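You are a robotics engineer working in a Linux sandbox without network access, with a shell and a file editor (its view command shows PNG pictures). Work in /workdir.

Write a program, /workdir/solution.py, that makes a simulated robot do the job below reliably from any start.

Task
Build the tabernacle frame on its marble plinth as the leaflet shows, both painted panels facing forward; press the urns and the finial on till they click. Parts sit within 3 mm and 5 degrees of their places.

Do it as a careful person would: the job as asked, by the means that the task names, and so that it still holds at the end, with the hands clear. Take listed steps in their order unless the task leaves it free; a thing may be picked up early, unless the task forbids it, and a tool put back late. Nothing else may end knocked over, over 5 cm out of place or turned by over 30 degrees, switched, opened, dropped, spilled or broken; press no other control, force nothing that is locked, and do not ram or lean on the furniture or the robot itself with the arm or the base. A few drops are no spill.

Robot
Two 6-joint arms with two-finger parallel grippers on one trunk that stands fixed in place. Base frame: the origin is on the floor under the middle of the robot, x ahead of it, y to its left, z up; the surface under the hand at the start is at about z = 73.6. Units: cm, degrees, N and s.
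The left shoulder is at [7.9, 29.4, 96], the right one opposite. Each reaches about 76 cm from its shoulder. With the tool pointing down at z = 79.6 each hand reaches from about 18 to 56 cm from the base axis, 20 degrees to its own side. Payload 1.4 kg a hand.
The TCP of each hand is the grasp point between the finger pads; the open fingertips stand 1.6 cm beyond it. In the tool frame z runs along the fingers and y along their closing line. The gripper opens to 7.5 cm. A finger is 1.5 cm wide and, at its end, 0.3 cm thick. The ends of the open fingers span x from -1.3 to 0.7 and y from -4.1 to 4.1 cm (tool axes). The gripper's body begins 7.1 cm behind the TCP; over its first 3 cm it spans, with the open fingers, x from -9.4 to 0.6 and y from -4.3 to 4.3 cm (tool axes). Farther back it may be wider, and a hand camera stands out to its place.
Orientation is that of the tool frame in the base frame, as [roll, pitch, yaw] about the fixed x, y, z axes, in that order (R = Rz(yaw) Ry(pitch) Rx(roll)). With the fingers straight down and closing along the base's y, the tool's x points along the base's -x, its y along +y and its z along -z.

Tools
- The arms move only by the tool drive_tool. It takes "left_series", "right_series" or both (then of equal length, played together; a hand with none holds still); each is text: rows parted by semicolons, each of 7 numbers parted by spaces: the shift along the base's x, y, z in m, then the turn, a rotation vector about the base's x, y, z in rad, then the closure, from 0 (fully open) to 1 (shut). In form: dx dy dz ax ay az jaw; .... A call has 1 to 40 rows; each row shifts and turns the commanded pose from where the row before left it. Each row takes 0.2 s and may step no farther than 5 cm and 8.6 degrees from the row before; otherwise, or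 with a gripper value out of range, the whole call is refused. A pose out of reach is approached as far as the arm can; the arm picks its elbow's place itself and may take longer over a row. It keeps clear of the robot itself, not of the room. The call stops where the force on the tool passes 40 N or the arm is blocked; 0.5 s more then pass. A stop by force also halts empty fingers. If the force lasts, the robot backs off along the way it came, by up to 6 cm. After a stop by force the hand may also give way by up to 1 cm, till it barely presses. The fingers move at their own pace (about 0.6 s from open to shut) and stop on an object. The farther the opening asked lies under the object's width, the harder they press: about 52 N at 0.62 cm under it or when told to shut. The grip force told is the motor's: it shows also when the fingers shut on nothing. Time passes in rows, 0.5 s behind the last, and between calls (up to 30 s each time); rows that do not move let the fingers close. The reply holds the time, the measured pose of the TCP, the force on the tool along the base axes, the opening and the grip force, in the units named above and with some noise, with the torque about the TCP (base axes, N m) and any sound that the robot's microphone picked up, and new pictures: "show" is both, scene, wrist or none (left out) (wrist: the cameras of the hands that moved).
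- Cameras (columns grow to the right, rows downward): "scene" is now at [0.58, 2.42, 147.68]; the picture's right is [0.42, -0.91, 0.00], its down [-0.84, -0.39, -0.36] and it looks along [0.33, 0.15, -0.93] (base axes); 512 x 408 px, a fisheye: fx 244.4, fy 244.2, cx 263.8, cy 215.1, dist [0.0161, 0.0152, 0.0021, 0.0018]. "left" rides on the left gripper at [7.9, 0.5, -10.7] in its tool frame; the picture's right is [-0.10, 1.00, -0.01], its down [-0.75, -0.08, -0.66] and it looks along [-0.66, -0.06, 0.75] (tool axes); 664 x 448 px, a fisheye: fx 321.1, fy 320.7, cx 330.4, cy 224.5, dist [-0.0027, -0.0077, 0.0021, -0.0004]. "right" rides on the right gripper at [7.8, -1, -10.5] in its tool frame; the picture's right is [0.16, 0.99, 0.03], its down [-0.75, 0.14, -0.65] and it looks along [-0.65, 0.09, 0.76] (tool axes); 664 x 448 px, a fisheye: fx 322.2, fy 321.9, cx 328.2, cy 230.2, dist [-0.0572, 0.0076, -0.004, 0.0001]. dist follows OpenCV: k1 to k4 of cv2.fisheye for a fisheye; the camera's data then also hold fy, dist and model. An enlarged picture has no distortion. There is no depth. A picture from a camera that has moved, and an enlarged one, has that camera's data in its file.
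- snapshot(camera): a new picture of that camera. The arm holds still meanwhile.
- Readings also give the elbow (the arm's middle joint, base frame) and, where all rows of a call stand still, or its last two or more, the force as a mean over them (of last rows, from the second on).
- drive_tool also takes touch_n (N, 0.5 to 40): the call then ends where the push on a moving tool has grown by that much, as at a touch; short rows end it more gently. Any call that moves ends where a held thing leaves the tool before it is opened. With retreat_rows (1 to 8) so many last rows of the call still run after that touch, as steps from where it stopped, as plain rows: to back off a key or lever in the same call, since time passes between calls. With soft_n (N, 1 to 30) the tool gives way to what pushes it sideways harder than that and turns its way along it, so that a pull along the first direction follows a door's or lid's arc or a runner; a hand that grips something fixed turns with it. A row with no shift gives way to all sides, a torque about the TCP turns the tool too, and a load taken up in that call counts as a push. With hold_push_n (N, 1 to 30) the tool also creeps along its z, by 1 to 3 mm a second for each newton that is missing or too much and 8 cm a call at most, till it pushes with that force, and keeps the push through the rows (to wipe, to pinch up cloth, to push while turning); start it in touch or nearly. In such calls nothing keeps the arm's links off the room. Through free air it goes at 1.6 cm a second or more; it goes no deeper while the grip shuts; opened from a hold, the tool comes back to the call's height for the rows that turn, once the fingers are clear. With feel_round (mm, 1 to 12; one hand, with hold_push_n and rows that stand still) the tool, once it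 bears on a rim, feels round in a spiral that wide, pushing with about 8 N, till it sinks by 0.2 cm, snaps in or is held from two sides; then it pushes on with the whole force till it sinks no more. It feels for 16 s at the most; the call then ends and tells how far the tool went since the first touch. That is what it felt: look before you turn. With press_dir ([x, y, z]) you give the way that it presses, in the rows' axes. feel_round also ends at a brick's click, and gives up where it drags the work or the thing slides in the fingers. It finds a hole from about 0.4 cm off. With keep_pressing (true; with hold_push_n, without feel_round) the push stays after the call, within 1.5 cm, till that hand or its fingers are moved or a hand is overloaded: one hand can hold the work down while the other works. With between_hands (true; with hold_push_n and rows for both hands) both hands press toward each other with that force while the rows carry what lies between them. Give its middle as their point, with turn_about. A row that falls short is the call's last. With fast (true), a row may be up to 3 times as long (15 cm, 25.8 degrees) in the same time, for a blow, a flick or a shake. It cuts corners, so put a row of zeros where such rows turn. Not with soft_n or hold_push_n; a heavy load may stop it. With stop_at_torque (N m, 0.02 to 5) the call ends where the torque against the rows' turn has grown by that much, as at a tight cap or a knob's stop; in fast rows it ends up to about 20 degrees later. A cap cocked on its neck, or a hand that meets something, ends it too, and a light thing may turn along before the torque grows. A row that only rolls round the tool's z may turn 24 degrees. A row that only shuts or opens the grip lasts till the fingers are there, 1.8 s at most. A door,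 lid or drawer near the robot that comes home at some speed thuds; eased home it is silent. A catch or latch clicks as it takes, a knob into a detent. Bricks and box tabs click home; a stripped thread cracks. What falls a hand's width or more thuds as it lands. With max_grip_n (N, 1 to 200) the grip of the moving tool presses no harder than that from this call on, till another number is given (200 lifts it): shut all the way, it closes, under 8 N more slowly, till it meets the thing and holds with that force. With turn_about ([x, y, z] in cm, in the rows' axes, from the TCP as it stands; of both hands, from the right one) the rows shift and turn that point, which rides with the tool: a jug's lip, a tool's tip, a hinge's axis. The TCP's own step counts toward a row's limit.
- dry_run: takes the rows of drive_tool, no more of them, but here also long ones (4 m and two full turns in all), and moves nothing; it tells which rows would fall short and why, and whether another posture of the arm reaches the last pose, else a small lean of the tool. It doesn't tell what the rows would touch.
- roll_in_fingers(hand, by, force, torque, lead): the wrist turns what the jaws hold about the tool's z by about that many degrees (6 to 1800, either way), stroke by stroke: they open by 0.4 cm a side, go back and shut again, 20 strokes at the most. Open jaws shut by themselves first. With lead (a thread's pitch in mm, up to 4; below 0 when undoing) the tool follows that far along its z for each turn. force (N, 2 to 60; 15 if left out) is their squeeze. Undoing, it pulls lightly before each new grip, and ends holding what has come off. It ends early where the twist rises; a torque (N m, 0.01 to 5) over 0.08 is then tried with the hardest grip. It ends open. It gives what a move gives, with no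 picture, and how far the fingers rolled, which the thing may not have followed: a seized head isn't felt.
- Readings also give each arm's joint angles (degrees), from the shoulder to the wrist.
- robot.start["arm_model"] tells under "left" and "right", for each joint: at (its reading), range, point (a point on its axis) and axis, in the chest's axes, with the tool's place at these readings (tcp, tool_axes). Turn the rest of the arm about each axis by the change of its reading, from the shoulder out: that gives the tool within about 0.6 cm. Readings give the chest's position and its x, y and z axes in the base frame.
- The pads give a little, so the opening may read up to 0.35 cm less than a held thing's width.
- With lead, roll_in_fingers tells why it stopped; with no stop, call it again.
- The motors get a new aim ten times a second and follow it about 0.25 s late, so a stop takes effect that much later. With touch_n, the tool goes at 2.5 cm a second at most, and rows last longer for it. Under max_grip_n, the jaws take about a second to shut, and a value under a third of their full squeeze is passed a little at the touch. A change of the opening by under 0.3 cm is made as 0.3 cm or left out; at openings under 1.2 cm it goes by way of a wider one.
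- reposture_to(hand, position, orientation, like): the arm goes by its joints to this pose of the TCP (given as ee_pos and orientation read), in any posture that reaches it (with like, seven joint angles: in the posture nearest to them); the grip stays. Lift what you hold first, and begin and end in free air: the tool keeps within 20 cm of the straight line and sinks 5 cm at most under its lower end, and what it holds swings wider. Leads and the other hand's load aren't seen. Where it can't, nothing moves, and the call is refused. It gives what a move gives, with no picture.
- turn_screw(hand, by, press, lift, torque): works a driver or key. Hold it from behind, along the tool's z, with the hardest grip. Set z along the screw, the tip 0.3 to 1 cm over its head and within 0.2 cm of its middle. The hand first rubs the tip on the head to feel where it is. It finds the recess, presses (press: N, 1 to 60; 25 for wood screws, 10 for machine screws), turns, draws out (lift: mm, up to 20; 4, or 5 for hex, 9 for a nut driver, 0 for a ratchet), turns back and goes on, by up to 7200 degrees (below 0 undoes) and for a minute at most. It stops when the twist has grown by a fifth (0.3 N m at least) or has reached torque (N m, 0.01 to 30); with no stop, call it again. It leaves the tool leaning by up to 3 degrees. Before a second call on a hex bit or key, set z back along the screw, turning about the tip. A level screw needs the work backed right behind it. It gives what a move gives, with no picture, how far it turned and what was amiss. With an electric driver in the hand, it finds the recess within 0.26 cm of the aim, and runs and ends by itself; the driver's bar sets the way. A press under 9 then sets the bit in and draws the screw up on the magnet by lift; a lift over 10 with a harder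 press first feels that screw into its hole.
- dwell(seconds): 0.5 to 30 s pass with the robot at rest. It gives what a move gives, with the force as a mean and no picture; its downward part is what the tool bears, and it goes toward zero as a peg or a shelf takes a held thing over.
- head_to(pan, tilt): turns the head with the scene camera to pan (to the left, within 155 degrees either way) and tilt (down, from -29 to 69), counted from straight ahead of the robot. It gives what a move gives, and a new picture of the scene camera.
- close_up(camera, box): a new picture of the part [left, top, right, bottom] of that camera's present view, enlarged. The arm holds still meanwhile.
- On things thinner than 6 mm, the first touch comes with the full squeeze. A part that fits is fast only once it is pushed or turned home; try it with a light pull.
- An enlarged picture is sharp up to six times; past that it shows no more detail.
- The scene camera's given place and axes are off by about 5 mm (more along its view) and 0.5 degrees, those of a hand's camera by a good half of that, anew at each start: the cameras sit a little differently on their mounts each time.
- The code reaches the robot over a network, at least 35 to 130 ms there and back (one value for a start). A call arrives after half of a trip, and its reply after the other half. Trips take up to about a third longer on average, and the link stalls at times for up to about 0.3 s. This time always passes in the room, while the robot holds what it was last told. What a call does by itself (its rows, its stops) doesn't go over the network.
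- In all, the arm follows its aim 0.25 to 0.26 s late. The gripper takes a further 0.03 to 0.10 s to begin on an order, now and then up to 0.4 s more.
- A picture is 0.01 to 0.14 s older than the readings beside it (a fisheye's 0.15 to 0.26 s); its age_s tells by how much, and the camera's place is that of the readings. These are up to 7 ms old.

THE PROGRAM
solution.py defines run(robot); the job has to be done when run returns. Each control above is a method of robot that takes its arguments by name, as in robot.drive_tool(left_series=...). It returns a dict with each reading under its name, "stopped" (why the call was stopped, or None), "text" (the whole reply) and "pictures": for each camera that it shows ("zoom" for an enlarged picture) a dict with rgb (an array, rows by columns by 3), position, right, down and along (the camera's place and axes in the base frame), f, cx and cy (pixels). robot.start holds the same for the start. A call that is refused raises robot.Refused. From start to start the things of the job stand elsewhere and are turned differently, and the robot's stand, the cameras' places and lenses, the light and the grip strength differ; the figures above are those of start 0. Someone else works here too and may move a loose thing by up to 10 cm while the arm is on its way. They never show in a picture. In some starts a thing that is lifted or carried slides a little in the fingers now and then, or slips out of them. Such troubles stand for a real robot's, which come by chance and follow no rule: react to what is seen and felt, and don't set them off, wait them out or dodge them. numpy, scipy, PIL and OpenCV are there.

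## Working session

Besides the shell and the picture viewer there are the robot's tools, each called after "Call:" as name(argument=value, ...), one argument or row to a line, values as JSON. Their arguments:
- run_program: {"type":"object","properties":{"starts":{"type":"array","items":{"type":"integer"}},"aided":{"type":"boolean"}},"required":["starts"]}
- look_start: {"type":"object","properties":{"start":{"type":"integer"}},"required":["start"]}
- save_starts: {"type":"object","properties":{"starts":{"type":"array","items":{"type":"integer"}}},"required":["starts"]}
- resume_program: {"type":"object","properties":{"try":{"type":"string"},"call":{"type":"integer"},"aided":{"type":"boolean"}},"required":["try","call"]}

Start 0 reads:
t: 0.0
left_ee_pos: [34.2, 19.81, 96.69]
left_orientation: [180.0, 0.1, -179.9]
left_wrist_force: [-0.1, 0.6, 1.0]
left_ft_torque: [-0.01, -0.01, 0.02]
left_grip_width: 7.49
left_grip_force: 0.0
left_joint angles: [17.4, 15.2, 0.0, 90.3, 74.4, 90.1, 17.4]
left_elbow: [14.49, 27.29, 121.5]
right_ee_pos: [30.99, -12.72, 100.7]
right_orientation: [-180.0, 0.5, -179.8]
right_wrist_force: [-0.2, -0.8, 0.5]
right_ft_torque: [0.02, -0.04, 0.03]
right_grip_width: 7.49
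right_grip_force: 0.0
right_joint angles: [30.6, 15.2, 0.0, 81.2, 83.3, 90.2, 30.4]
right_elbow: [13.7, -25.5, 121.49]
chest position: [-0.0, -0.02, 96.0]
chest axes: [[1.0, 0.0004, 0.0], [-0.0004, 1.0, 0.0], [0.0, 0.0, 1.0]]
head pan, tilt: [25.0, 68.8]
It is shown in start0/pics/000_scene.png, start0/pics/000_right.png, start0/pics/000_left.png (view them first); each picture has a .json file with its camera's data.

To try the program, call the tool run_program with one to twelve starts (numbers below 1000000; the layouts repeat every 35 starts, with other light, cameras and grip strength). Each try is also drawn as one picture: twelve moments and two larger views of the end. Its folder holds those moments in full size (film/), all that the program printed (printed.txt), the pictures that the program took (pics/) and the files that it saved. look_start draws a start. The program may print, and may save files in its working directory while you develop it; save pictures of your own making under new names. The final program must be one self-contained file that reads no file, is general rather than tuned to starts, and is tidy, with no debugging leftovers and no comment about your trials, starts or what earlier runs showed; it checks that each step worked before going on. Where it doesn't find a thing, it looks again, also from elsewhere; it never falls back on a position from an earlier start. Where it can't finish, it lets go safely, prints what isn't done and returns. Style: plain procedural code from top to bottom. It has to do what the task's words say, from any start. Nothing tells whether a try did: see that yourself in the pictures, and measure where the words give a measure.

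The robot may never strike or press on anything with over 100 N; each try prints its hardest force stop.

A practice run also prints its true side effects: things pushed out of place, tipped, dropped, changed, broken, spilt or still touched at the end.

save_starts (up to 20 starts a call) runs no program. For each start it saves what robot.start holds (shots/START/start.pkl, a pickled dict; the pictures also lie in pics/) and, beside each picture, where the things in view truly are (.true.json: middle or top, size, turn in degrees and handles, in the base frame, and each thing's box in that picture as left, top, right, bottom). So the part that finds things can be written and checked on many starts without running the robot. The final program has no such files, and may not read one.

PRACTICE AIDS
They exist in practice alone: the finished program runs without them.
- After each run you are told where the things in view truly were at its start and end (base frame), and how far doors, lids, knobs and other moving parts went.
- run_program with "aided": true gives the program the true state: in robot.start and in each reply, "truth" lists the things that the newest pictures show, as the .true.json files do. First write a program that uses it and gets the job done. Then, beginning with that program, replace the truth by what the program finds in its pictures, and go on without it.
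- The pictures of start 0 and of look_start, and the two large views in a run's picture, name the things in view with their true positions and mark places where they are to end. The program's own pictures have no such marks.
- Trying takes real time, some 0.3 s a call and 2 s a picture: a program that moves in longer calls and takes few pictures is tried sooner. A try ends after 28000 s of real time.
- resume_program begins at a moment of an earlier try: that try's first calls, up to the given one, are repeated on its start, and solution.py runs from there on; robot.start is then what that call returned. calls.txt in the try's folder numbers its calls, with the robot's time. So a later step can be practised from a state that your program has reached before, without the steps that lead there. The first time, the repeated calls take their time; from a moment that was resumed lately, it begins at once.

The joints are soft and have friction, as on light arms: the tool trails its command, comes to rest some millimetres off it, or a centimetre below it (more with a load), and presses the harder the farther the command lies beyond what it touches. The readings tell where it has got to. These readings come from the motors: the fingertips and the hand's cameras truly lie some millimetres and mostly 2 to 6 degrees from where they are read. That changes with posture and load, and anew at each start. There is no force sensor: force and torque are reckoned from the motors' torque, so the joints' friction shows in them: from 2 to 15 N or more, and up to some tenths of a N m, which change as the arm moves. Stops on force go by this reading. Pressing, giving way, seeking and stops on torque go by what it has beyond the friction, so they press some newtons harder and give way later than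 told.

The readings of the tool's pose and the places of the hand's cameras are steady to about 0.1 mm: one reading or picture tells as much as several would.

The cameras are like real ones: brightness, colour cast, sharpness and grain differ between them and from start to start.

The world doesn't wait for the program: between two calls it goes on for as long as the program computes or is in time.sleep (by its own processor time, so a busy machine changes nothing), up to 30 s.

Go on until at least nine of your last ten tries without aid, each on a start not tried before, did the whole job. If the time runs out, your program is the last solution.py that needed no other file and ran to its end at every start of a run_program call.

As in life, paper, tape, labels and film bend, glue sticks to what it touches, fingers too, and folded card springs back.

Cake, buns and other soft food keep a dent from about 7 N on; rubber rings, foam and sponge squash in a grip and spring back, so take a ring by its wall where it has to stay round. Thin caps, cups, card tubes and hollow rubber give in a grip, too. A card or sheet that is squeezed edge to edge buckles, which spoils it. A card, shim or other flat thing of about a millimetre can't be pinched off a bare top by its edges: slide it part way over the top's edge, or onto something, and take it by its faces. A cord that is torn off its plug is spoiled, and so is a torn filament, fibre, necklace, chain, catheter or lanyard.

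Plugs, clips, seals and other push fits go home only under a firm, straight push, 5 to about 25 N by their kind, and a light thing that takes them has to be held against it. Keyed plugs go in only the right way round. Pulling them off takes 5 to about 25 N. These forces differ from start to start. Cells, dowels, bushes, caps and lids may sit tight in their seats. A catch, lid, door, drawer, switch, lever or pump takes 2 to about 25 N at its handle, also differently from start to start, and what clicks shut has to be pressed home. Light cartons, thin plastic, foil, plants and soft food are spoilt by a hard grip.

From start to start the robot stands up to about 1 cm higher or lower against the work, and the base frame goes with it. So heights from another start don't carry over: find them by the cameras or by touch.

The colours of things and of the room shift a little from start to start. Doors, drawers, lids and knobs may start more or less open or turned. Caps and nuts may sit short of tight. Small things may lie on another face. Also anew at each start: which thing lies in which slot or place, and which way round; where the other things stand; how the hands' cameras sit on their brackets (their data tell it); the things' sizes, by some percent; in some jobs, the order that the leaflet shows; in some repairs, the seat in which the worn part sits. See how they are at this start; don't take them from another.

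```bash
cd /workdir; ls -laR . | head -50; for f in start0/pics/*.json; do echo $f; cat $f; echo; done
```

```text
.:
total 16
drwxr-xr-x  4 agent agent 4096 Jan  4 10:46 .
drwxr-xr-x 22 root  root  4096 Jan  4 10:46 ..
drwxr-xr-x  2 agent agent 4096 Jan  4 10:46 pics
drwxr-xr-x  3 agent agent 4096 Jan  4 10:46 start0

./pics:
total 8
drwxr-xr-x 2 agent agent 4096 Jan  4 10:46 .
drwxr-xr-x 4 agent agent 4096 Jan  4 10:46 ..

./start0:
total 12
drwxr-xr-x 3 agent agent 4096 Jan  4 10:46 .
drwxr-xr-x 4 agent agent 4096 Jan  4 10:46 ..
drwxr-xr-x 2 agent agent 4096 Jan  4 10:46 pics

./start0/pics:
total 1204
drwxr-xr-x 2 agent agent   4096 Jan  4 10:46 .
drwxr-xr-x 3 agent agent   4096 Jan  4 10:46 ..
-rw-r--r-- 1 agent agent    274 Jan  1  1970 000_left.json
-rw-r--r-- 1 agent agent 445704 Jan  1  1970 000_left.png
-rw-r--r-- 1 agent agent    274 Jan  1  1970 000_right.json
-rw-r--r-- 1 agent agent 402034 Jan  1  1970 000_right.png
-rw-r--r-- 1 agent agent    267 Jan  1  1970 000_scene.json
-rw-r--r-- 1 agent agent 358097 Jan  1  1970 000_scene.png
start0/pics/000_left.json
{"position": [26.19, 20.22, 107.44], "right": [0.0973, 0.9952, 0.0118], "down": [0.7457, -0.0807, 0.6615], "along": [0.6592, -0.0557, -0.7499], "f": 321.1, "cx": 330.4, "cy": 224.5, "fy": 320.7, "dist": [-0.0027, -0.0077, 0.0021, -0.0004], "model": "fisheye", "age_s": 0.18}
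start0/pics/000_right.json
{"position": [23.12, -13.73, 111.12], "right": [-0.1625, 0.9863, -0.0267], "down": [0.7395, 0.1396, 0.6586], "along": [0.6533, 0.0873, -0.7521], "f": 322.2, "cx": 328.2, "cy": 230.2, "fy": 321.9, "dist": [-0.0572, 0.0076, -0.004, 0.0001], "model": "fisheye", "age_s": 0.176}
start0/pics/000_scene.json
{"position": [0.58, 2.42, 147.68], "right": [0.4222, -0.9065, 0.0], "down": [-0.8449, -0.3935, -0.3624], "along": [0.3285, 0.153, -0.932], "f": 244.4, "cx": 263.8, "cy": 215.1, "fy": 244.2, "dist": [0.0161, 0.0152, 0.0021, 0.0018], "model": "fisheye", "age_s": 0.241}
```

View /workdir/start0/pics/000_scene.png

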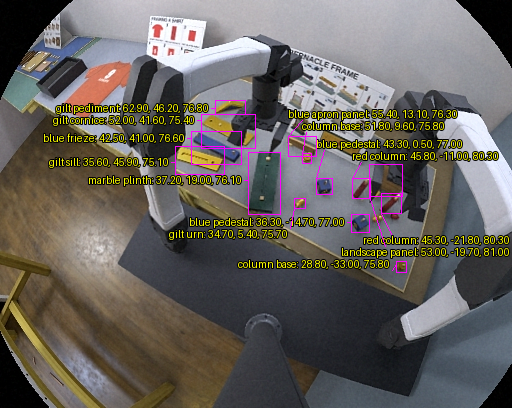

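View /workdir/start0/pics/000_right.png

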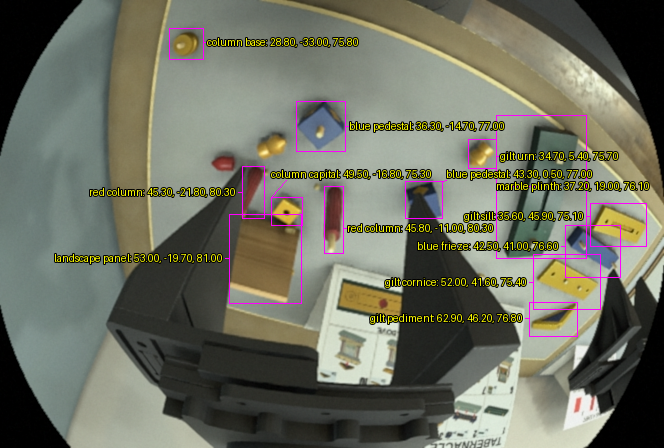

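View /workdir/start0/pics/000_left.png

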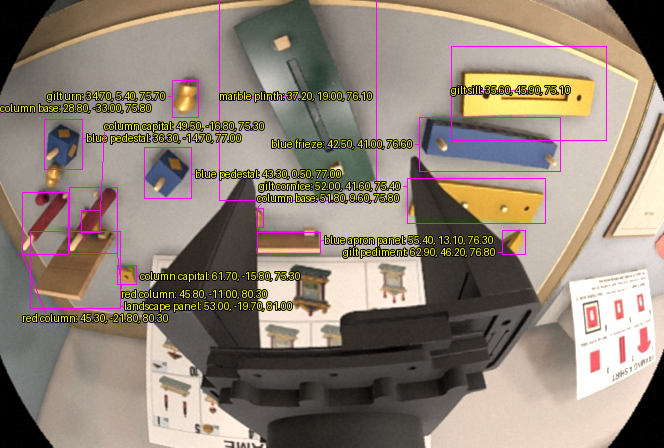

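Call:
save_starts(
  starts=[0,1,2,3,4,5,6,7,8,9,10,11,12,13,14,15,16,17,18,19],
)

```text
shots/0: start.pkl, pics/000_scene.true.json, pics/000_right.true.json, pics/000_left.true.json
shots/1: start.pkl, pics/000_scene.true.json, pics/000_right.true.json, pics/000_left.true.json
shots/2: start.pkl, pics/000_scene.true.json, pics/000_right.true.json, pics/000_left.true.json
shots/3: start.pkl, pics/000_scene.true.json, pics/000_right.true.json, pics/000_left.true.json
shots/4: start.pkl, pics/000_scene.true.json, pics/000_right.true.json, pics/000_left.true.json
shots/5: start.pkl, pics/000_scene.true.json, pics/000_right.true.json, pics/000_left.true.json
shots/6: start.pkl, pics/000_scene.true.json, pics/000_right.true.json, pics/000_left.true.json
shots/7: start.pkl, pics/000_scene.true.json, pics/000_right.true.json, pics/000_left.true.json
shots/8: start.pkl, pics/000_scene.true.json, pics/000_right.true.json, pics/000_left.true.json
shots/9: start.pkl, pics/000_scene.true.json, pics/000_right.true.json, pics/000_left.true.json
shots/10: start.pkl, pics/000_scene.true.json, pics/000_right.true.json, pics/000_left.true.json
shots/11: start.pkl, pics/000_scene.true.json, pics/000_right.true.json, pics/000_left.true.json
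shots/12: start.pkl, pics/000_scene.true.json, pics/000_right.true.json, pics/000_left.true.json
shots/13: start.pkl, pics/000_scene.true.json, pics/000_right.true.json, pics/000_left.true.json
shots/14: start.pkl, pics/000_scene.true.json, pics/000_right.true.json, pics/000_left.true.json
shots/15: start.pkl, pics/000_scene.true.json, pics/000_right.true.json, pics/000_left.true.json
shots/16: start.pkl, pics/000_scene.true.json, pics/000_right.true.json, pics/000_left.true.json
shots/17: start.pkl, pics/000_scene.true.json, pics/000_right.true.json, pics/000_left.true.json
shots/18: start.pkl, pics/000_scene.true.json, pics/000_right.true.json, pics/000_left.true.json
shots/19: start.pkl, pics/000_scene.true.json, pics/000_right.true.json, pics/000_left.true.json
```

Call:
look_start(
  start=1,
)

```text
t: 0.0
left_ee_pos: [33.0, 21.75, 97.18]
left_orientation: [179.5, 0.0, 180.0]
left_wrist_force: [0.0, 0.3, -0.3]
left_ft_torque: [0.04, 0.02, 0.0]
left_grip_width: 7.5
left_grip_force: 0.0
left_joint angles: [14.9, 11.6, 0.0, 93.6, 74.9, 90.5, 14.9]
left_elbow: [13.09, 28.11, 121.89]
right_ee_pos: [26.65, -6.05, 97.19]
right_orientation: [-179.8, 0.1, -179.8]
right_wrist_force: [-0.5, -0.7, -0.5]
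right_ft_torque: [0.02, 0.0, -0.02]
right_grip_width: 7.5
right_grip_force: 0.0
right_joint angles: [43.8, 16.4, 0.0, 87.5, 76.1, 90.2, 43.6]
right_elbow: [12.81, -23.41, 121.28]
chest position: [-0.01, 0.02, 96.0]
chest axes: [[1.0, 0.0, 0.0], [0.0, 1.0, 0.0], [0.0, 0.0, 1.0]]
head pan, tilt: [31.0, 68.8]
pictures: runs/002_start1/pics/000_scene.png, runs/002_start1/pics/000_right.png, runs/002_start1/pics/000_left.png
```

```bash
cd /workdir; cat shots/0/pics/000_scene.true.json; echo; cat shots/0/pics/000_left.true.json | head -c 3000; python -c "
import pickle
d=pickle.load(open('shots/0/start.pkl','rb'))
for k,v in d.items():
    if k=='pictures':
        for c,p in v.items(): print(c,{a:(b if a!='rgb' else b.shape) for a,b in p.items()})
    else: print(k,v)
"; nproc; free -g; python -V; pip list 2>/dev/null
```

```text
{"time_s": 0.0, "things": [{"name": "marble plinth", "centre": [37.2, 19.0, 76.1], "size": [21.9, 7.5, 3.2], "yaw": 17.0, "tilt": 0, "foot_top_z": [74.5, 77.7], "box": [248, 152, 280, 214]}, {"name": "blue pedestal", "centre": [36.3, -14.7, 77.0], "size": [3.8, 3.8, 5.0], "yaw": -38.0, "tilt": 0, "foot_top_z": [74.5, 79.5], "box": [351, 214, 369, 232]}, {"name": "column base", "centre": [51.8, 9.6, 75.8], "size": [3.2, 3.0, 2.5], "yaw": -116.0, "tilt": 0, "foot_top_z": [74.5, 77.0], "box": [302, 153, 311, 163]}, {"name": "red column", "centre": [45.8, -11.0, 80.3], "size": [2.1, 2.1, 11.6], "yaw": -20.0, "tilt": 0, "foot_top_z": [74.5, 86.2], "box": [352, 178, 370, 198]}, {"name": "column capital", "centre": [49.5, -16.8, 75.3], "size": [3.0, 3.0, 1.6], "yaw": -115.0, "tilt": 0, "foot_top_z": [74.5, 76.1]}, {"name": "blue pedestal", "centre": [43.3, 0.5, 77.0], "size": [3.8, 3.8, 5.0], "yaw": 35.0, "tilt": 0, "foot_top_z": [74.5, 79.5], "box": [316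, 178, 332, 194]}, {"name": "column base", "centre": [28.8, -33.0, 75.8], "size": [3.2, 3.0, 2.5], "yaw": 147.0, "tilt": 0, "foot_top_z": [74.5, 77.0], "box": [396, 261, 406, 272]}, {"name": "red column", "centre": [45.3, -21.8, 80.3], "size": [2.1, 2.1, 11.6], "yaw": -34.0, "tilt": 0, "foot_top_z": [74.5, 86.2], "box": [381, 193, 401, 213]}, {"name": "column capital", "centre": [61.7, -15.8, 75.3], "size": [3.0, 3.0, 1.6], "yaw": 75.0, "tilt": 0, "foot_top_z": [74.5, 76.1]}, {"name": "blue apron panel", "centre": [55.4, 13.1, 76.3], "size": [10.8, 0.8, 3.5], "yaw": 85.0, "tilt": 0, "foot_top_z": [74.5, 78.0], "box": [288, 136, 316, 156]}, {"name": "gilt sill", "centre": [35.6, 45.9, 75.1], "size": [20.5, 5.2, 1.2], "yaw": -86.0, "tilt": 0, "foot_top_z": [74.5, 75.7], "box": [175, 146, 224, 174]}, {"name": "landscape panel", "centre": [53.0, -19.7, 81.0], "size": [10.6, 1.0, 13.0], "yaw": 85.0, "tilt": 0, "foot_top_z": [74.5, 87.6], "box": [369, 164, 402, 196]}, {"name": "blue frieze", "centre": [42.5, 41.0, 76.6], "size": [18.9, 3.8, 4.1], "yaw": 83.0, "tilt": 0, "foot_top_z": [74.5, 78.6], "box": [191, 131, 241, 164]}, {"name": "gilt cornice", "centre": [52.0, 41.6, 75.4], "size": [21.3, 5.6, 1.8], "yaw": 81.0, "tilt": 0, "foot_top_z": [74.5, 76.3], "box": [201, 114, 255, 148]}, {"name": "gilt pediment", "centre": [62.9, 46.2, 76.8], "size": [12.7, 2.4, 4.5], "yaw": 127.0, "tilt": 0, "foot_top_z": [74.5, 79.0], "box": [215, 100, 245, 114]}, {"name": "gilt urn", "centre": [34.7, 5.4, 75.7], "size": [2.4, 2.4, 3.5], "yaw": 156.0, "tilt": 86, "foot_top_z": [74.4, 77.0], "box": [294, 198, 305, 208]}]}
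{"time_s": 0.0, "things": [{"name": "marble plinth", "centre": [37.2, 19.0, 76.1], "size": [21.9, 7.5, 3.2], "yaw": 17.0, "tilt": 0, "foot_top_z": [74.5, 77.7], "box": [219, -4, 376, 200]}, {"name": "blue pedestal", "centre": [36.3, -14.7, 77.0], "size": [3.8, 3.8, 5.0], "yaw": -38.0, "tilt": 0, "foot_top_z": [74.5, 79.5], "box": [44, 119, 82, 169]}, {"name": "column base", "centre": [51.8, 9.6, 75.8], "size": [3.2, 3.0, 2.5], "yaw": -116.0, "tilt": 0, "foot_top_z": [74.5, 77.0], "box": [257, 208, 263, 227]}, {"name": "red column", "centre": [45.8, -11.0, 80.3], "size": [2.1, 2.1, 11.6], "yaw": -20.0, "tilt": 0, "foot_top_z": [74.5, 86.2], "box": [69, 187, 117, 253]}, {"name": "column capital", "centre": [49.5, -16.8, 75.3], "size": [3.0, 3.0, 1.6], "yaw": -115.0, "tilt": 0, "foot_top_z": [74.5, 76.1], "box": [81, 210, 100, 232]}, {"name": "blue pedestal", "centre": [43.3, 0.5, 77.0], "size": [3.8, 3.8, 5.0], "yaw": 35.0, "tilt": 0, "foot_top_z": [74.5, 79.5], "box": [144, 147, 191, 198]}, {"name": "column base", "centre": [28.8, -33.0, 75.8], "size": [3.2, 3.0, 2.5], "yaw": 147.0, "tilt": 0, "foot_top_z": [74.5, 77.0], "box": [-22, 109, -2, 139]}, {"name": "red column", "centre": [45.3, -21.8, 80.3], "size": [2.1, 2.1, 11.6], "yaw": -34.0, "tilt": 0, "foot_top_z": [74.5, 86.2], "box": [22, 192, 68, 254]}, {"name": "column capital", "centre": [61.7, -15.8, 75.3], "size": [3.0, 3.0, 1.6], "yaw": 75.0, "tilt": 0, "foot_top_z": [74.5, 76.1], "box": [117, 265, 136, 284]}, {"name": "blue apron panel", "centre": [55.4, 13.1, 76.3], "size": [10.8, 0.8, 3.5], "yaw": 85.0, "tilt": 0, "foot_top_z": [74.5, 78.0], "box": [257, 232, 320, 253]}, {"name": "gilt sill", "centre": [35.6, 45.9, 75.1], "size": [20.5, 5.2, 1.2], "yaw": -86.0, "tilt": 0, "foot_top_z": [74.5, 75.7], "box": [451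, 46, 606, 140]}, {"name": "landscape panel", "centre": [53.0, -19.7, 81.0], "size": [10.6, 1.0, 13.0], "yaw": 85.0, "tilt": 0, "foot_top_z": [74.5, 87.6], "box": [30, 231, 120, 308]}, {"name": "blue frieze", "centre": [42.5, 41.0, 76.6], "size": [18.9, 3.8, 4.1], "yaw": 83.0, "tilt": 0, "foot_top_z": [74.5, 78.6], "box": [419, 117, 560, 171]}, {"name": "gilt cornice", "centre": [52.0, 41.6, 75.4], "size": [21.3, 5.6, 1.8], "yaw": 81.0, "tilt": 0, "foot_top_z": [74.5, 76.3], "box": [407, 178, 545, 223]}, {"name": "gilt pediment", "centre": [62.9, 46.2, 76.8], "size": [12.7, 2.4, 4.5], "yaw": 127.0, "tilt": 0, "foot_top_z": [74.5, 79.0], "box": [502, 230, 525, 254]}, {"name": "gilt urn", "centre": [34.7, 5.4, 75.7], "size": [2.4, 2.4, 3.5], "yaw": 156.0, "tilt": 86, "foot_top_z": [74.4, 77.0], "box": [172, 80, 198, 117]}]}stopped None
text t: 0.0
left_ee_pos: [34.2, 19.81, 96.69]
left_orientation: [180.0, 0.1, -179.9]
left_wrist_force: [-0.1, 0.6, 1.0]
left_ft_torque: [-0.01, -0.01, 0.02]
left_grip_width: 7.49
left_grip_force: 0.0
left_joint angles: [17.4, 15.2, 0.0, 90.3, 74.4, 90.1, 17.4]
left_elbow: [14.49, 27.29, 121.5]
right_ee_pos: [30.99, -12.72, 100.7]
right_orientation: [-180.0, 0.5, -179.8]
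right_wrist_force: [-0.2, -0.8, 0.5]
right_ft_torque: [0.02, -0.04, 0.03]
right_grip_width: 7.49
right_grip_force: 0.0
right_joint angles: [30.6, 15.2, 0.0, 81.2, 83.3, 90.2, 30.4]
right_elbow: [13.7, -25.5, 121.49]
chest position: [-0.0, -0.02, 96.0]
chest axes: [[1.0, 0.0004, 0.0], [-0.0004, 1.0, 0.0], [0.0, 0.0, 1.0]]
head pan, tilt: [25.0, 68.8]
t 0.0
left_ee_pos [34.2, 19.81, 96.69]
left_orientation [180.0, 0.1, -179.9]
left_wrist_force [-0.1, 0.6, 1.0]
left_ft_torque [-0.01, -0.01, 0.02]
left_grip_width 7.49
left_grip_force 0.0
left_joint angles [17.4, 15.2, 0.0, 90.3, 74.4, 90.1, 17.4]
left_elbow [14.49, 27.29, 121.5]
right_ee_pos [30.99, -12.72, 100.7]
right_orientation [-180.0, 0.5, -179.8]
right_wrist_force [-0.2, -0.8, 0.5]
right_ft_torque [0.02, -0.04, 0.03]
right_grip_width 7.49
right_grip_force 0.0
right_joint angles [30.6, 15.2, 0.0, 81.2, 83.3, 90.2, 30.4]
right_elbow [13.7, -25.5, 121.49]
chest position [-0.0, -0.02, 96.0]
chest axes [[1.0, 0.0004, 0.0], [-0.0004, 1.0, 0.0], [0.0, 0.0, 1.0]]
head pan, tilt [25.0, 68.8]
scene {'position': array([  0.58,   2.42, 147.68]), 'right': array([ 0.4222, -0.9065,  0.    ]), 'down': array([-0.8449, -0.3935, -0.3624]), 'along': array([ 0.3285,  0.153 , -0.932 ]), 'f': 244.4, 'cx': 263.8, 'cy': 215.1, 'fy': 244.2, 'dist': array([0.0161, 0.0152, 0.0021, 0.0018]), 'model': 'fisheye', 'age_s': 0.241, 'rgb': (408, 512, 3)}
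right {'position': array([ 23.12, -13.73, 111.12]), 'right': array([-0.1625,  0.9863, -0.0267]), 'down': array([0.7395, 0.1396, 0.6586]), 'along': array([ 0.6533,  0.0873, -0.7521]), 'f': 322.2, 'cx': 328.2, 'cy': 230.2, 'fy': 321.9, 'dist': array([-0.0572,  0.0076, -0.004 ,  0.0001]), 'model': 'fisheye', 'age_s': 0.176, 'rgb': (448, 664, 3)}
left {'position': array([ 26.19,  20.22, 107.44]), 'right': array([0.0973, 0.9952, 0.0118]), 'down': array([ 0.7457, -0.0807,  0.6615]), 'along': array([ 0.6592, -0.0557, -0.7499]), 'f': 321.1, 'cx': 330.4, 'cy': 224.5, 'fy': 320.7, 'dist': array([-0.0027, -0.0077,  0.0021, -0.0004]), 'model': 'fisheye', 'age_s': 0.18, 'rgb': (448, 664, 3)}
arm_model {'left': {'at': [17.4, 15.18, 0.0, 90.3, 74.45, 90.07, 17.44], 'range': [[-148.0, 173.0], [-88.0, 118.0], [0.0, 0.0], [2.0, 175.0], [-88.0, 88.0], [2.0, 178.0], [-118.0, 118.0]], 'point': [[6.0, 30.0, -4.09], [7.91, 29.4, 0.0], [7.91, 29.4, 0.0], [14.51, 27.33, 25.48], [38.56, 19.79, 24.72], [42.34, 18.61, 17.32], [38.58, 19.8, 13.79]], 'axis': [[0.0, 0.0, -1.0], [0.299, 0.9543, 0.0], [0.0, 0.0, 0.0], [0.299, 0.9543, 0.0], [0.299, 0.9543, 0.0], [0.9543, -0.299, 0.0012], [-0.0015, -0.0008, 1.0]], 'slides': [False, False, False, False, False, False, False], 'tcp': [34.2, 19.8, 0.68], 'tool_axes': [[-1.0, -0.0007, -0.0015], [-0.0007, 1.0, 0.0008], [0.0015, 0.0008, -1.0]]}, 'right': {'at': [30.58, 15.15, 0.0, 81.15, 83.27, 90.2, 30.39], 'range': [[-148.0, 173.0], [-88.0, 118.0], [0.0, 0.0], [2.0, 175.0], [-88.0, 88.0], [2.0, 178.0], [-118.0, 118.0]], 'point': [[6.0, -30.0, -4.09], [7.72, -28.98, 0.0], [7.72, -28.98, 0.0], [13.66, -25.47, 25.48], [35.19, -12.75, 28.76], [38.64, -10.71, 21.39], [35.27, -12.72, 17.83]], 'axis': [[0.0, 0.0, 1.0], [-0.5088, 0.8609, 0.0], [0.0, 0.0, 0.0], [-0.5088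, 0.8609, 0.0], [-0.5088, 0.8609, 0.0], [-0.8609, -0.5087, -0.0075], [0.0082, 0.0007, -1.0]], 'slides': [False, False, False, False, False, False, False], 'tcp': [30.98, -12.72, 4.69], 'tool_axes': [[-1.0, -0.0033, -0.0082], [-0.0033, 1.0, 0.0007], [0.0082, 0.0007, -1.0]]}}
2
               total        used        free      shared  buff/cache   available
Mem:               3           0           3           0           0           3
Swap:              0           0           0
Python 3.13.15
```

View /workdir/runs/002_start1/pics/000_scene.png

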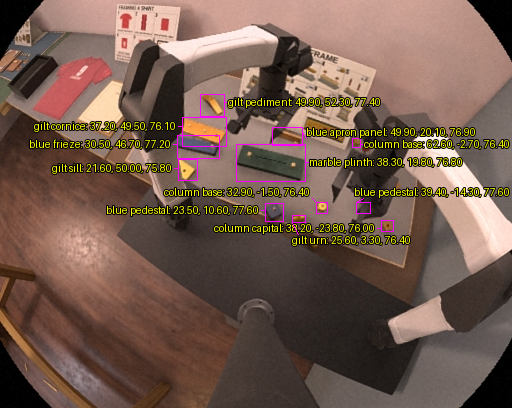

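```bash
cd /workdir; python -c "
import numpy, scipy, cv2, PIL; print(numpy.__version__, scipy.__version__, cv2.__version__, PIL.__version__)
import importlib
for m in ['matplotlib','torch','sklearn','skimage','numba','mujoco','jax']:
    try: importlib.import_module(m); print(m,'ok')
    except Exception as e: print(m,'no')
"; which gcc g++ cc; cat > /tmp/lay.py <<'E'
import json,glob,sys,pickle
for s in map(int,sys.argv[1:]):
    seen={}
    for f in sorted(glob.glob(f'shots/{s}/pics/*.true.json')):
        for t in json.load(open(f))['things']:
            seen[(t['name'],tuple(t['centre']))]=t
    d=pickle.load(open(f'shots/{s}/start.pkl','rb'))
    print('start',s,len(seen),d['left_ee_pos'],d['right_ee_pos'],d['head pan, tilt'],d['chest position'])
    for k,t in sorted(seen.items()):
        print('   ',t['name'].ljust(18),t['centre'],t['size'],t['yaw'],t['tilt'],t['foot_top_z'],[ (a,b) for a,b in t.items() if a not in ('name','centre','size','yaw','tilt','foot_top_z','box')])
E
python /tmp/lay.py 0 1 2 3
```

```text
2.3.5 1.16.1 4.12.0 12.3.0
matplotlib no
torch no
sklearn no
skimage no
numba no
mujoco ok
jax no
start 0 16 [34.2, 19.81, 96.69] [30.99, -12.72, 100.7] [25.0, 68.8] [-0.0, -0.02, 96.0]
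    blue apron panel   [55.4, 13.1, 76.3] [10.8, 0.8, 3.5] 85.0 0 [74.5, 78.0] []
    blue frieze        [42.5, 41.0, 76.6] [18.9, 3.8, 4.1] 83.0 0 [74.5, 78.6] []
    blue pedestal      [36.3, -14.7, 77.0] [3.8, 3.8, 5.0] -38.0 0 [74.5, 79.5] []
    blue pedestal      [43.3, 0.5, 77.0] [3.8, 3.8, 5.0] 35.0 0 [74.5, 79.5] []
    column base        [28.8, -33.0, 75.8] [3.2, 3.0, 2.5] 147.0 0 [74.5, 77.0] []
    column base        [51.8, 9.6, 75.8] [3.2, 3.0, 2.5] -116.0 0 [74.5, 77.0] []
    column capital     [49.5, -16.8, 75.3] [3.0, 3.0, 1.6] -115.0 0 [74.5, 76.1] []
    column capital     [61.7, -15.8, 75.3] [3.0, 3.0, 1.6] 75.0 0 [74.5, 76.1] []
    gilt cornice       [52.0, 41.6, 75.4] [21.3, 5.6, 1.8] 81.0 0 [74.5, 76.3] []
    gilt pediment      [62.9, 46.2, 76.8] [12.7, 2.4, 4.5] 127.0 0 [74.5, 79.0] []
    gilt sill          [35.6, 45.9, 75.1] [20.5, 5.2, 1.2] -86.0 0 [74.5, 75.7] []
    gilt urn           [34.7, 5.4, 75.7] [2.4, 2.4, 3.5] 156.0 86 [74.4, 77.0] []
    landscape panel    [53.0, -19.7, 81.0] [10.6, 1.0, 13.0] 85.0 0 [74.5, 87.6] []
    marble plinth      [37.2, 19.0, 76.1] [21.9, 7.5, 3.2] 17.0 0 [74.5, 77.7] []
    red column         [45.3, -21.8, 80.3] [2.1, 2.1, 11.6] -34.0 0 [74.5, 86.2] []
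    red column         [45.8, -11.0, 80.3] [2.1, 2.1, 11.6] -20.0 0 [74.5, 86.2] []
start 1 16 [33.0, 21.75, 97.18] [26.65, -6.05, 97.19] [31.0, 68.8] [-0.01, 0.02, 96.0]
    blue apron panel   [49.9, 20.1, 76.9] [10.5, 0.8, 3.5] 99.0 0 [75.2, 78.7] []
    blue frieze        [30.5, 46.7, 77.2] [18.5, 3.7, 4.0] 105.0 0 [75.2, 79.2] []
    blue pedestal      [23.5, 10.6, 77.6] [3.7, 3.7, 4.9] 59.0 0 [75.2, 80.1] []
    blue pedestal      [39.4, -14.3, 77.6] [3.7, 3.7, 4.9] 93.0 0 [75.2, 80.1] []
    column base        [32.9, -1.5, 76.4] [3.1, 3.0, 2.4] -5.0 0 [75.2, 77.6] []
    column base        [62.6, -2.7, 76.4] [3.1, 3.0, 2.4] 4.0 0 [75.2, 77.6] []
    column capital     [38.2, -23.8, 76.0] [2.9, 2.9, 1.6] 138.0 0 [75.2, 76.8] []
    column capital     [53.7, -22.0, 76.0] [2.9, 2.9, 1.6] 179.0 0 [75.2, 76.8] []
    gilt cornice       [37.2, 49.5, 76.1] [20.9, 5.5, 1.8] 97.0 0 [75.2, 77.0] []
    gilt pediment      [49.9, 52.3, 77.4] [12.5, 2.3, 4.4] 69.0 0 [75.2, 79.6] []
    gilt sill          [21.6, 50.0, 75.8] [20.1, 5.1, 1.2] 86.0 0 [75.2, 76.4] []
    gilt urn           [25.6, 3.3, 76.4] [2.3, 2.3, 3.4] -54.0 86 [75.1, 77.7] []
    landscape panel    [53.0, -12.4, 81.6] [10.3, 1.0, 12.8] -20.0 0 [75.2, 88.0] []
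    marble plinth      [38.3, 19.8, 76.8] [21.5, 7.3, 3.1] -75.0 0 [75.2, 78.3] []
    red column         [45.6, -9.1, 80.9] [2.0, 2.0, 11.4] -72.0 0 [75.2, 86.6] []
    red column         [48.6, -15.4, 80.9] [2.0, 2.0, 11.4] -74.0 0 [75.2, 86.6] []
start 2 16 [31.79, 9.7, 96.65] [29.64, -15.16, 101.09] [-7.6, 68.8] [0.02, 0.01, 96.02]
    blue apron panel   [54.0, 6.0, 76.1] [10.1, 0.7, 3.3] 91.0 0 [74.4, 77.8] []
    blue frieze        [40.6, 40.0, 76.4] [17.7, 3.5, 3.8] -51.0 0 [74.4, 78.3] []
    blue pedestal      [41.1, -9.1, 76.8] [3.5, 3.5, 4.7] 152.0 0 [74.4, 79.1] []
    blue pedestal      [54.4, -13.4, 76.8] [3.5, 3.5, 4.7] -171.0 0 [74.4, 79.1] []
    column base        [38.2, 18.2, 75.6] [3.0, 2.8, 2.3] 45.0 0 [74.4, 76.8] []
    column base        [42.9, -29.2, 75.6] [3.0, 2.8, 2.3] 173.0 0 [74.4, 76.8] []
    column capital     [22.2, -8.6, 74.4] [2.8, 2.8, 1.5] 77.0 0 [73.6, 75.1] []
    gilt cornice       [51.5, 31.4, 75.3] [20.0, 5.2, 1.7] -90.0 0 [74.4, 76.1] []
    gilt pediment      [60.1, 41.7, 76.5] [11.9, 2.2, 4.2] -61.0 0 [74.4, 78.6] []
    gilt sill          [29.7, 30.7, 75.0] [19.2, 4.9, 1.1] 93.0 0 [74.4, 75.6] []
    gilt urn           [35.5, -17.0, 75.6] [2.2, 2.2, 3.3] -149.0 86 [74.3, 76.8] []
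    gilt urn           [38.0, -37.6, 75.6] [2.2, 2.2, 3.3] -73.0 86 [74.3, 76.8] []
    landscape panel    [55.9, -21.5, 80.6] [9.9, 0.9, 12.2] -135.0 0 [74.4, 86.7] []
    marble plinth      [36.8, 7.8, 75.9] [20.5, 7.0, 3.0] -148.0 0 [74.4, 77.4] []
    red column         [45.0, -16.3, 79.9] [2.0, 2.0, 10.9] -58.0 0 [74.4, 85.4] []
    red column         [45.1, -24.5, 79.9] [2.0, 2.0, 10.9] -114.0 0 [74.4, 85.4] []
start 3 16 [29.84, 39.77, 96.81] [32.57, -30.58, 97.07] [12.2, 54.6] [0.0, -0.02, 96.01]
    blue apron panel   [61.4, 0.9, 76.6] [10.4, 0.8, 3.4] 93.0 0 [74.9, 78.3] []
    blue frieze        [44.6, 28.3, 76.9] [18.2, 3.6, 3.9] 105.0 0 [74.9, 78.8] []
    blue pedestal      [34.2, -21.1, 77.3] [3.6, 3.6, 4.8] -168.0 0 [74.9, 79.7] []
    blue pedestal      [34.5, -9.4, 77.3] [3.6, 3.6, 4.8] 120.0 0 [74.9, 79.7] []
    column base        [38.7, -21.7, 76.1] [3.1, 2.9, 2.4] -82.0 0 [74.9, 77.3] []
    column base        [60.6, -15.7, 76.1] [3.1, 2.9, 2.4] -152.0 0 [74.9, 77.3] []
    column capital     [36.6, -35.0, 75.7] [2.9, 2.9, 1.5] 173.0 0 [74.9, 76.4] []
    column capital     [51.2, -19.7, 75.7] [2.9, 2.9, 1.5] 94.0 0 [74.9, 76.4] []
    gilt cornice       [51.6, 28.4, 75.7] [20.6, 5.4, 1.7] -72.0 0 [74.9, 76.6] []
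    gilt pediment      [63.6, 27.4, 77.0] [12.3, 2.3, 4.3] 67.0 0 [74.9, 79.2] []
    gilt sill          [36.9, 34.2, 75.5] [19.8, 5.0, 1.2] 98.0 0 [74.9, 76.0] []
    gilt urn           [36.1, -1.9, 76.0] [2.3, 2.3, 3.4] -79.0 86 [74.4, 77.5] []
    landscape panel    [63.0, -29.7, 81.2] [10.2, 1.0, 12.6] 136.0 0 [74.9, 87.5] []
    marble plinth      [48.9, -3.2, 76.4] [21.1, 7.2, 3.1] 67.0 0 [74.9, 78.0] []
    red column         [53.9, -25.8, 80.5] [2.0, 2.0, 11.2] 53.0 0 [74.9, 86.1] []
    red column         [57.6, -30.9, 80.5] [2.0, 2.0, 11.2] 50.0 0 [74.9, 86.1] []which: no gcc in (/usr/local/sbin:/usr/local/bin:/usr/sbin:/usr/bin:/sbin:/bin)
which: no g++ in (/usr/local/sbin:/usr/local/bin:/usr/sbin:/usr/bin:/sbin:/bin)
which: no cc in (/usr/local/sbin:/usr/local/bin:/usr/sbin:/usr/bin:/sbin:/bin)
```

Call:
save_starts(
  starts=[20,21,22,23,24,25,26,27,28,29,30,31,32,33,34,35,36,37,38,39],
)

```text
shots/20: start.pkl, pics/000_scene.true.json, pics/000_right.true.json, pics/000_left.true.json
shots/21: start.pkl, pics/000_scene.true.json, pics/000_right.true.json, pics/000_left.true.json
shots/22: start.pkl, pics/000_scene.true.json, pics/000_right.true.json, pics/000_left.true.json
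shots/23: start.pkl, pics/000_scene.true.json, pics/000_right.true.json, pics/000_left.true.json
shots/24: start.pkl, pics/000_scene.true.json, pics/000_right.true.json, pics/000_left.true.json
shots/25: start.pkl, pics/000_scene.true.json, pics/000_right.true.json, pics/000_left.true.json
shots/26: start.pkl, pics/000_scene.true.json, pics/000_right.true.json, pics/000_left.true.json
shots/27: start.pkl, pics/000_scene.true.json, pics/000_right.true.json, pics/000_left.true.json
shots/28: start.pkl, pics/000_scene.true.json, pics/000_right.true.json, pics/000_left.true.json
shots/29: start.pkl, pics/000_scene.true.json, pics/000_right.true.json, pics/000_left.true.json
shots/30: start.pkl, pics/000_scene.true.json, pics/000_right.true.json, pics/000_left.true.json
shots/31: start.pkl, pics/000_scene.true.json, pics/000_right.true.json, pics/000_left.true.json
shots/32: start.pkl, pics/000_scene.true.json, pics/000_right.true.json, pics/000_left.true.json
shots/33: start.pkl, pics/000_scene.true.json, pics/000_right.true.json, pics/000_left.true.json
shots/34: start.pkl, pics/000_scene.true.json, pics/000_right.true.json, pics/000_left.true.json
shots/35: start.pkl, pics/000_scene.true.json, pics/000_right.true.json, pics/000_left.true.json
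shots/36: start.pkl, pics/000_scene.true.json, pics/000_right.true.json, pics/000_left.true.json
shots/37: start.pkl, pics/000_scene.true.json, pics/000_right.true.json, pics/000_left.true.json
shots/38: start.pkl, pics/000_scene.true.json, pics/000_right.true.json, pics/000_left.true.json
shots/39: start.pkl, pics/000_scene.true.json, pics/000_right.true.json, pics/000_left.true.json
```

```bash
cd /workdir; cat > solution.py <<'E'
import numpy as np, time
from PIL import Image
def run(robot):
    s=robot.start
    def rows(d,n): return '; '.join(' '.join('%.5f'%v for v in list(np.array(d)/100/n)+[0,0,0,0]) for _ in range(n))
    l=np.array([15,52,105])-s['left_ee_pos']; r=np.array([15,-52,105])-s['right_ee_pos']
    o=robot.drive_tool(left_series=rows(l,14),right_series=rows(r,14))
    print(o['text'])
    o=robot.head_to(pan=5,tilt=45)
    print(o['text'])
    print({k:v for k,v in o['pictures']['scene'].items() if k!='rgb'})
    for i,b in enumerate([[160,120,380,290],[190,140,280,210],[260,140,350,210],[190,190,280,260],[260,190,350,260]]):
        t=time.time()
        o=robot.close_up(camera='scene',box=b)
        print(o['text'],time.time()-t)
        print({k:(v if k!='rgb' else v.shape) for k,v in o['pictures']['zoom'].items()})
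E
```

```text
(no output)
```

Call:
run_program(
  starts=[0],
)

```text
start 0: the program ran to its end; ended at 4 s after 7 calls; force stops 0; side effects: none; picture: runs/004_start0/film.png
truly, at the start (base frame, cm): marble plinth middle [37.2, 19.0, 76.1], turned 17.0 degrees; blue pedestal middle [36.3, -14.7, 77.0], turned -38.0 degrees; column base middle [51.8, 9.6, 75.8], turned -116.0 degrees; red column middle [45.8, -11.0, 80.3], turned -20.0 degrees; column capital middle [49.5, -16.8, 75.3], turned -115.0 degrees; blue pedestal middle [43.3, 0.5, 77.0], turned 35.0 degrees; column base middle [28.8, -33.0, 75.8], turned 147.0 degrees; red column middle [45.3, -21.8, 80.3], turned -34.0 degrees; column capital middle [61.7, -15.8, 75.3], turned 75.0 degrees; blue apron panel middle [55.4, 13.1, 76.3], turned 85.0 degrees; gilt sill middle [35.6, 45.9, 75.1], turned -86.0 degrees; landscape panel middle [53.0, -19.7, 81.0], turned 85.0 degrees; blue frieze middle [42.5, 41.0, 76.6], turned 83.0 degrees; gilt cornice middle [52.0, 41.6, 75.4], turned 81.0 degrees; gilt pediment middle [62.9, 46.2, 76.8], turned 127.0 degrees; gilt urn middle [34.7, 5.4, 75.7], turned 156.0 degrees
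truly, at the end (base frame, cm): marble plinth middle [37.2, 19.0, 76.1], turned 17.0 degrees; blue pedestal middle [36.3, -14.7, 77.0], turned -38.0 degrees; column base middle [51.8, 9.6, 75.8], turned -116.0 degrees; red column middle [45.8, -11.0, 80.3], turned -20.0 degrees; column capital middle [49.5, -16.8, 75.3], turned -115.0 degrees; blue pedestal middle [43.3, 0.5, 77.0], turned 35.0 degrees; column base middle [28.8, -33.0, 75.8], turned 147.0 degrees; red column middle [45.3, -21.8, 80.3], turned -34.0 degrees; column capital middle [61.7, -15.8, 75.3], turned 75.0 degrees; blue apron panel middle [55.4, 13.1, 76.3], turned 85.0 degrees; gilt sill middle [35.6, 45.9, 75.1], turned -86.0 degrees; landscape panel middle [53.0, -19.7, 81.0], turned 85.0 degrees; blue frieze middle [42.5, 41.0, 76.6], turned 83.0 degrees; gilt cornice middle [52.0, 41.6, 75.4], turned 81.0 degrees; gilt pediment middle [62.9, 46.2, 76.8], turned 127.0 degrees; gilt urn middle [34.7, 5.4, 75.7], turned 156.0 degrees
2, 0.05]
left_grip_width: 7.49
left_grip_force: 0.1
left_joint angles: [-27.2, -8.7, 0.0, 104.0, 85.0, 90.6, -27.2]
left_elbow: [4.21, 29.09, 122.09]
right_ee_pos: [22.11, -35.36, 102.94]
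right_orientation: [-179.5, 0.5, -179.7]
right_wrist_force: [2.6, 1.8, 0.2]
right_ft_torque: [-0.1, -0.04, -0.02]
right_grip_width: 7.49
right_grip_force: 0.1
right_joint angles: [-14.3, -12.5, 0.0, 104.3, 87.6, 90.3, -14.6]
right_elbow: [2.37, -29.1, 121.81]
chest position: [-0.0, -0.02, 96.0]
chest axes: [[1.0, 0.0, 0.0], [0.0, 1.0, 0.0], [0.0, 0.0, 1.0]]
head pan, tilt: [4.9, 45.1]
{'position': array([  3.74,   0.72, 150.64]), 'right': array([ 0.0859, -0.9963,  0.    ]), 'down': array([-0.7056, -0.0608, -0.706 ]), 'along': array([ 0.7034,  0.0606, -0.7083]), 'f': 244.4, 'cx': 263.8, 'cy': 215.1, 'fy': 244.2, 'dist': array([0.0161, 0.0152, 0.0021, 0.0018]), 'model': 'fisheye', 'age_s': 0.22}
2.06 times; it has an f, cx and cy of its own 0.43009138107299805
{'position': array([  3.74,   0.72, 150.64]), 'right': array([ 0.0858, -0.9963,  0.    ]), 'down': array([-0.7056, -0.0608, -0.706 ]), 'along': array([ 0.7034,  0.0606, -0.7082]), 'f': 504.6, 'cx': 239.4, 'cy': 281.3, 'age_s': 0.233, 'rgb': (512, 512, 3)}
5.38 times; it has an f, cx and cy of its own 0.382831335067749
{'position': array([  3.74,   0.72, 150.64]), 'right': array([ 0.0858, -0.9963,  0.    ]), 'down': array([-0.7056, -0.0608, -0.706 ]), 'along': array([ 0.7034,  0.0606, -0.7082]), 'f': 1315.2, 'cx': 421.6, 'cy': 484.2, 'age_s': 0.213, 'rgb': (512, 512, 3)}
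5.30 times; it has an f, cx and cy of its own 0.3814702033996582
{'position': array([  3.74,   0.72, 150.64]), 'right': array([ 0.0858, -0.9963,  0.    ]), 'down': array([-0.7056, -0.0607, -0.706 ]), 'along': array([ 0.7034,  0.0606, -0.7082]), 'f': 1295.9, 'cx': 20.4, 'cy': 483.3, 'age_s': 0.226, 'rgb': (512, 512, 3)}
5.49 times; it has an f, cx and cy of its own 0.37504124641418457
{'position': array([  3.74,   0.72, 150.64]), 'right': array([ 0.0858, -0.9963,  0.    ]), 'down': array([-0.7056, -0.0607, -0.706 ]), 'along': array([ 0.7034,  0.0606, -0.7082]), 'f': 1341.8, 'cx': 421.7, 'cy': 198.8, 'age_s': 0.239, 'rgb': (512, 512, 3)}
5.41 times; it has an f, cx and cy of its own 0.38152480125427246
{'position': array([  3.74,   0.72, 150.64]), 'right': array([ 0.0858, -0.9963,  0.    ]), 'down': array([-0.7056, -0.0607, -0.706 ]), 'along': array([ 0.7034,  0.0606, -0.7082]), 'f': 1321.7, 'cx': 20.8, 'cy': 198.6, 'age_s': 0.243, 'rgb': (512, 512, 3)}
```

```bash
cd /workdir; ls -R runs/004_start0; cat runs/004_start0/calls.txt; head -30 runs/004_start0/printed.txt
```

```text
runs/004_start0:
calls.txt
film
film.png
pics
printed.txt
solution.py

runs/004_start0/film:
00_0s.png
01_0s.png
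02_0s.png
03_4s.png
04_4s.png
05_4s.png
06_4s.png
07_4s.png
08_4s.png
09_4s.png
10_4s.png
11_4s.png

runs/004_start0/pics:
000_left.json
000_left.png
000_right.json
000_right.png
000_scene.json
000_scene.png
002_scene.json
002_scene.png
003_zoom.json
003_zoom.png
004_zoom.json
004_zoom.png
005_zoom.json
005_zoom.png
006_zoom.json
006_zoom.png
007_zoom.json
007_zoom.png
1 2.4 s drive_tool
2 3.7 s head_to
3 3.8 s close_up
4 3.9 s close_up
5 4.0 s close_up
6 4.0 s close_up
7 4.1 s close_up
t: 2.4
left_ee_pos: [21.8, 40.6, 101.84]
left_orientation: [179.6, -0.5, 180.0]
left_wrist_force: [0.9, -2.0, -1.7]
left_ft_torque: [0.05, -0.01, 0.09]
left_grip_width: 7.49
left_grip_force: 0.0
left_joint angles: [-27.2, -8.7, 0.0, 104.0, 85.0, 90.6, -27.3]
left_elbow: [4.21, 29.09, 122.09]
right_ee_pos: [22.11, -35.36, 102.94]
right_orientation: [-179.5, 0.5, -179.7]
right_wrist_force: [1.5, 0.7, 0.2]
right_ft_torque: [-0.09, 0.03, -0.02]
right_grip_width: 7.49
right_grip_force: 0.0
right_joint angles: [-14.3, -12.5, 0.0, 104.3, 87.6, 90.3, -14.6]
right_elbow: [2.37, -29.1, 121.81]
right hand out of reach, approached as far as the arm can: row 9 (row 9: joint 4 at its end (1 is at the shoulder); short by 3.1 cm and 0.0 degrees)
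left joints allow a turn about the tool's z of: [70.0, -140.0]
right joints allow a turn about the tool's z of: [60.0, -20.0]
chest position: [-0.0, -0.02, 96.0]
chest axes: [[1.0, 0.0, 0.0], [0.0, 1.0, 0.0], [0.0, 0.0, 1.0]]
head pan, tilt: [25.0, 68.8]
t: 3.7
left_ee_pos: [21.8, 40.6, 101.84]
left_orientation: [179.6, -0.5, 180.0]
left_wrist_force: [0.5, -1.2, -1.1]
left_ft_torque: [0.1, 0.02, 0.05]
left_grip_width: 7.49
left_grip_force: 0.1
```

View /workdir/runs/004_start0/film.png

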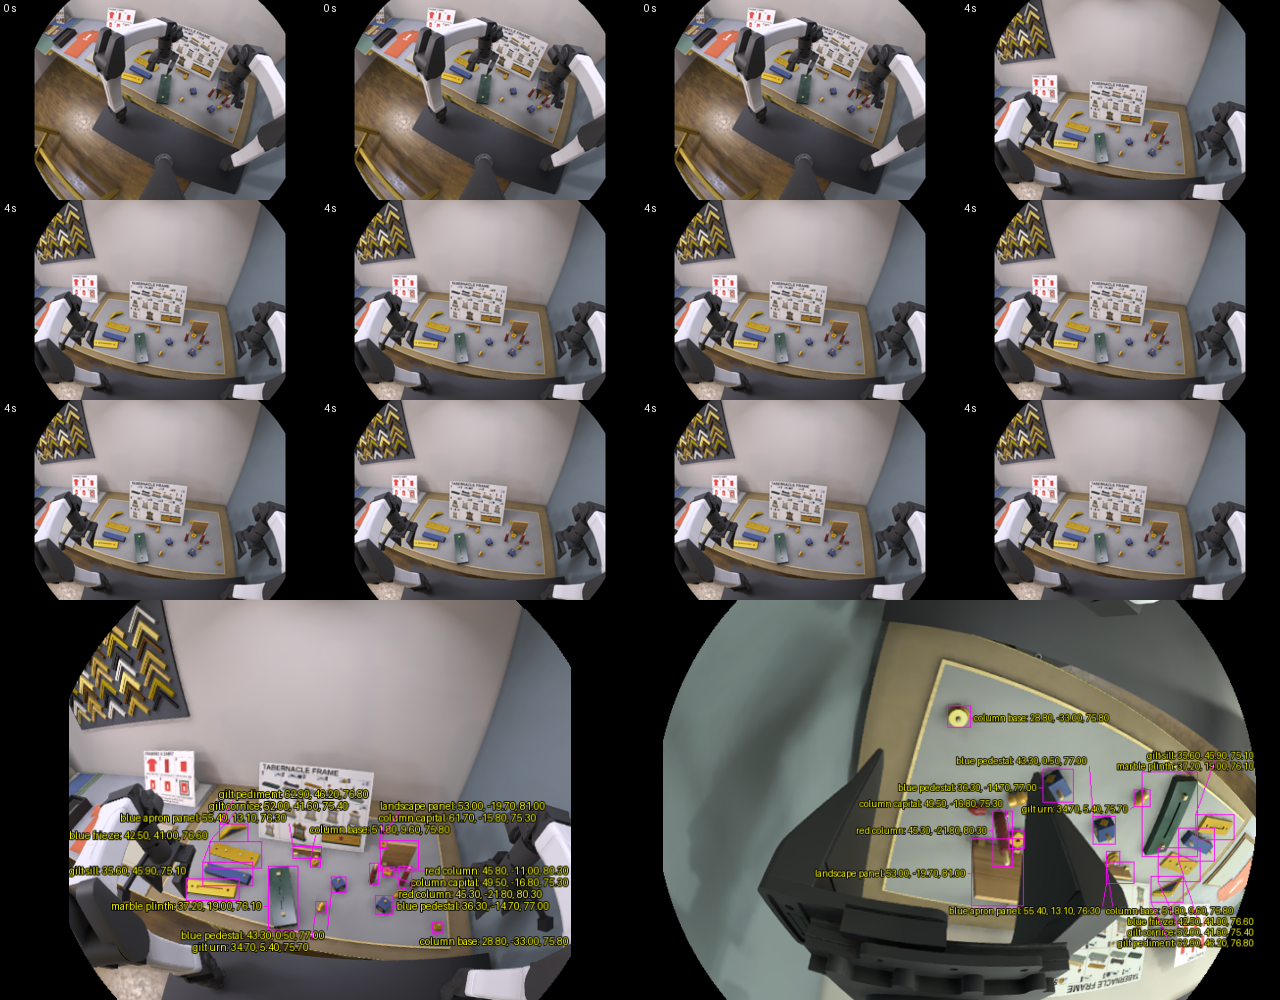

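```bash
cd /workdir; mkdir -p tools v; cat > tools/mont.py <<'E'
import sys
from PIL import Image
# usage: mont.py out cols scale files...
out,cols,sc=sys.argv[1],int(sys.argv[2]),float(sys.argv[3])
ims=[Image.open(f).convert('RGB') for f in sys.argv[4:]]
ims=[i.resize((int(i.width*sc),int(i.height*sc)),Image.LANCZOS) for i in ims]
w=max(i.width for i in ims);h=max(i.height for i in ims)
rows=(len(ims)+cols-1)//cols
M=Image.new('RGB',(w*cols,h*rows))
for k,i in enumerate(ims): M.paste(i,(k%cols*w,k//cols*h))
M.save(out)
E
python tools/mont.py v/a.png 2 1.4 runs/004_start0/pics/00[4567]_zoom.png
```

```text
(no output)
```

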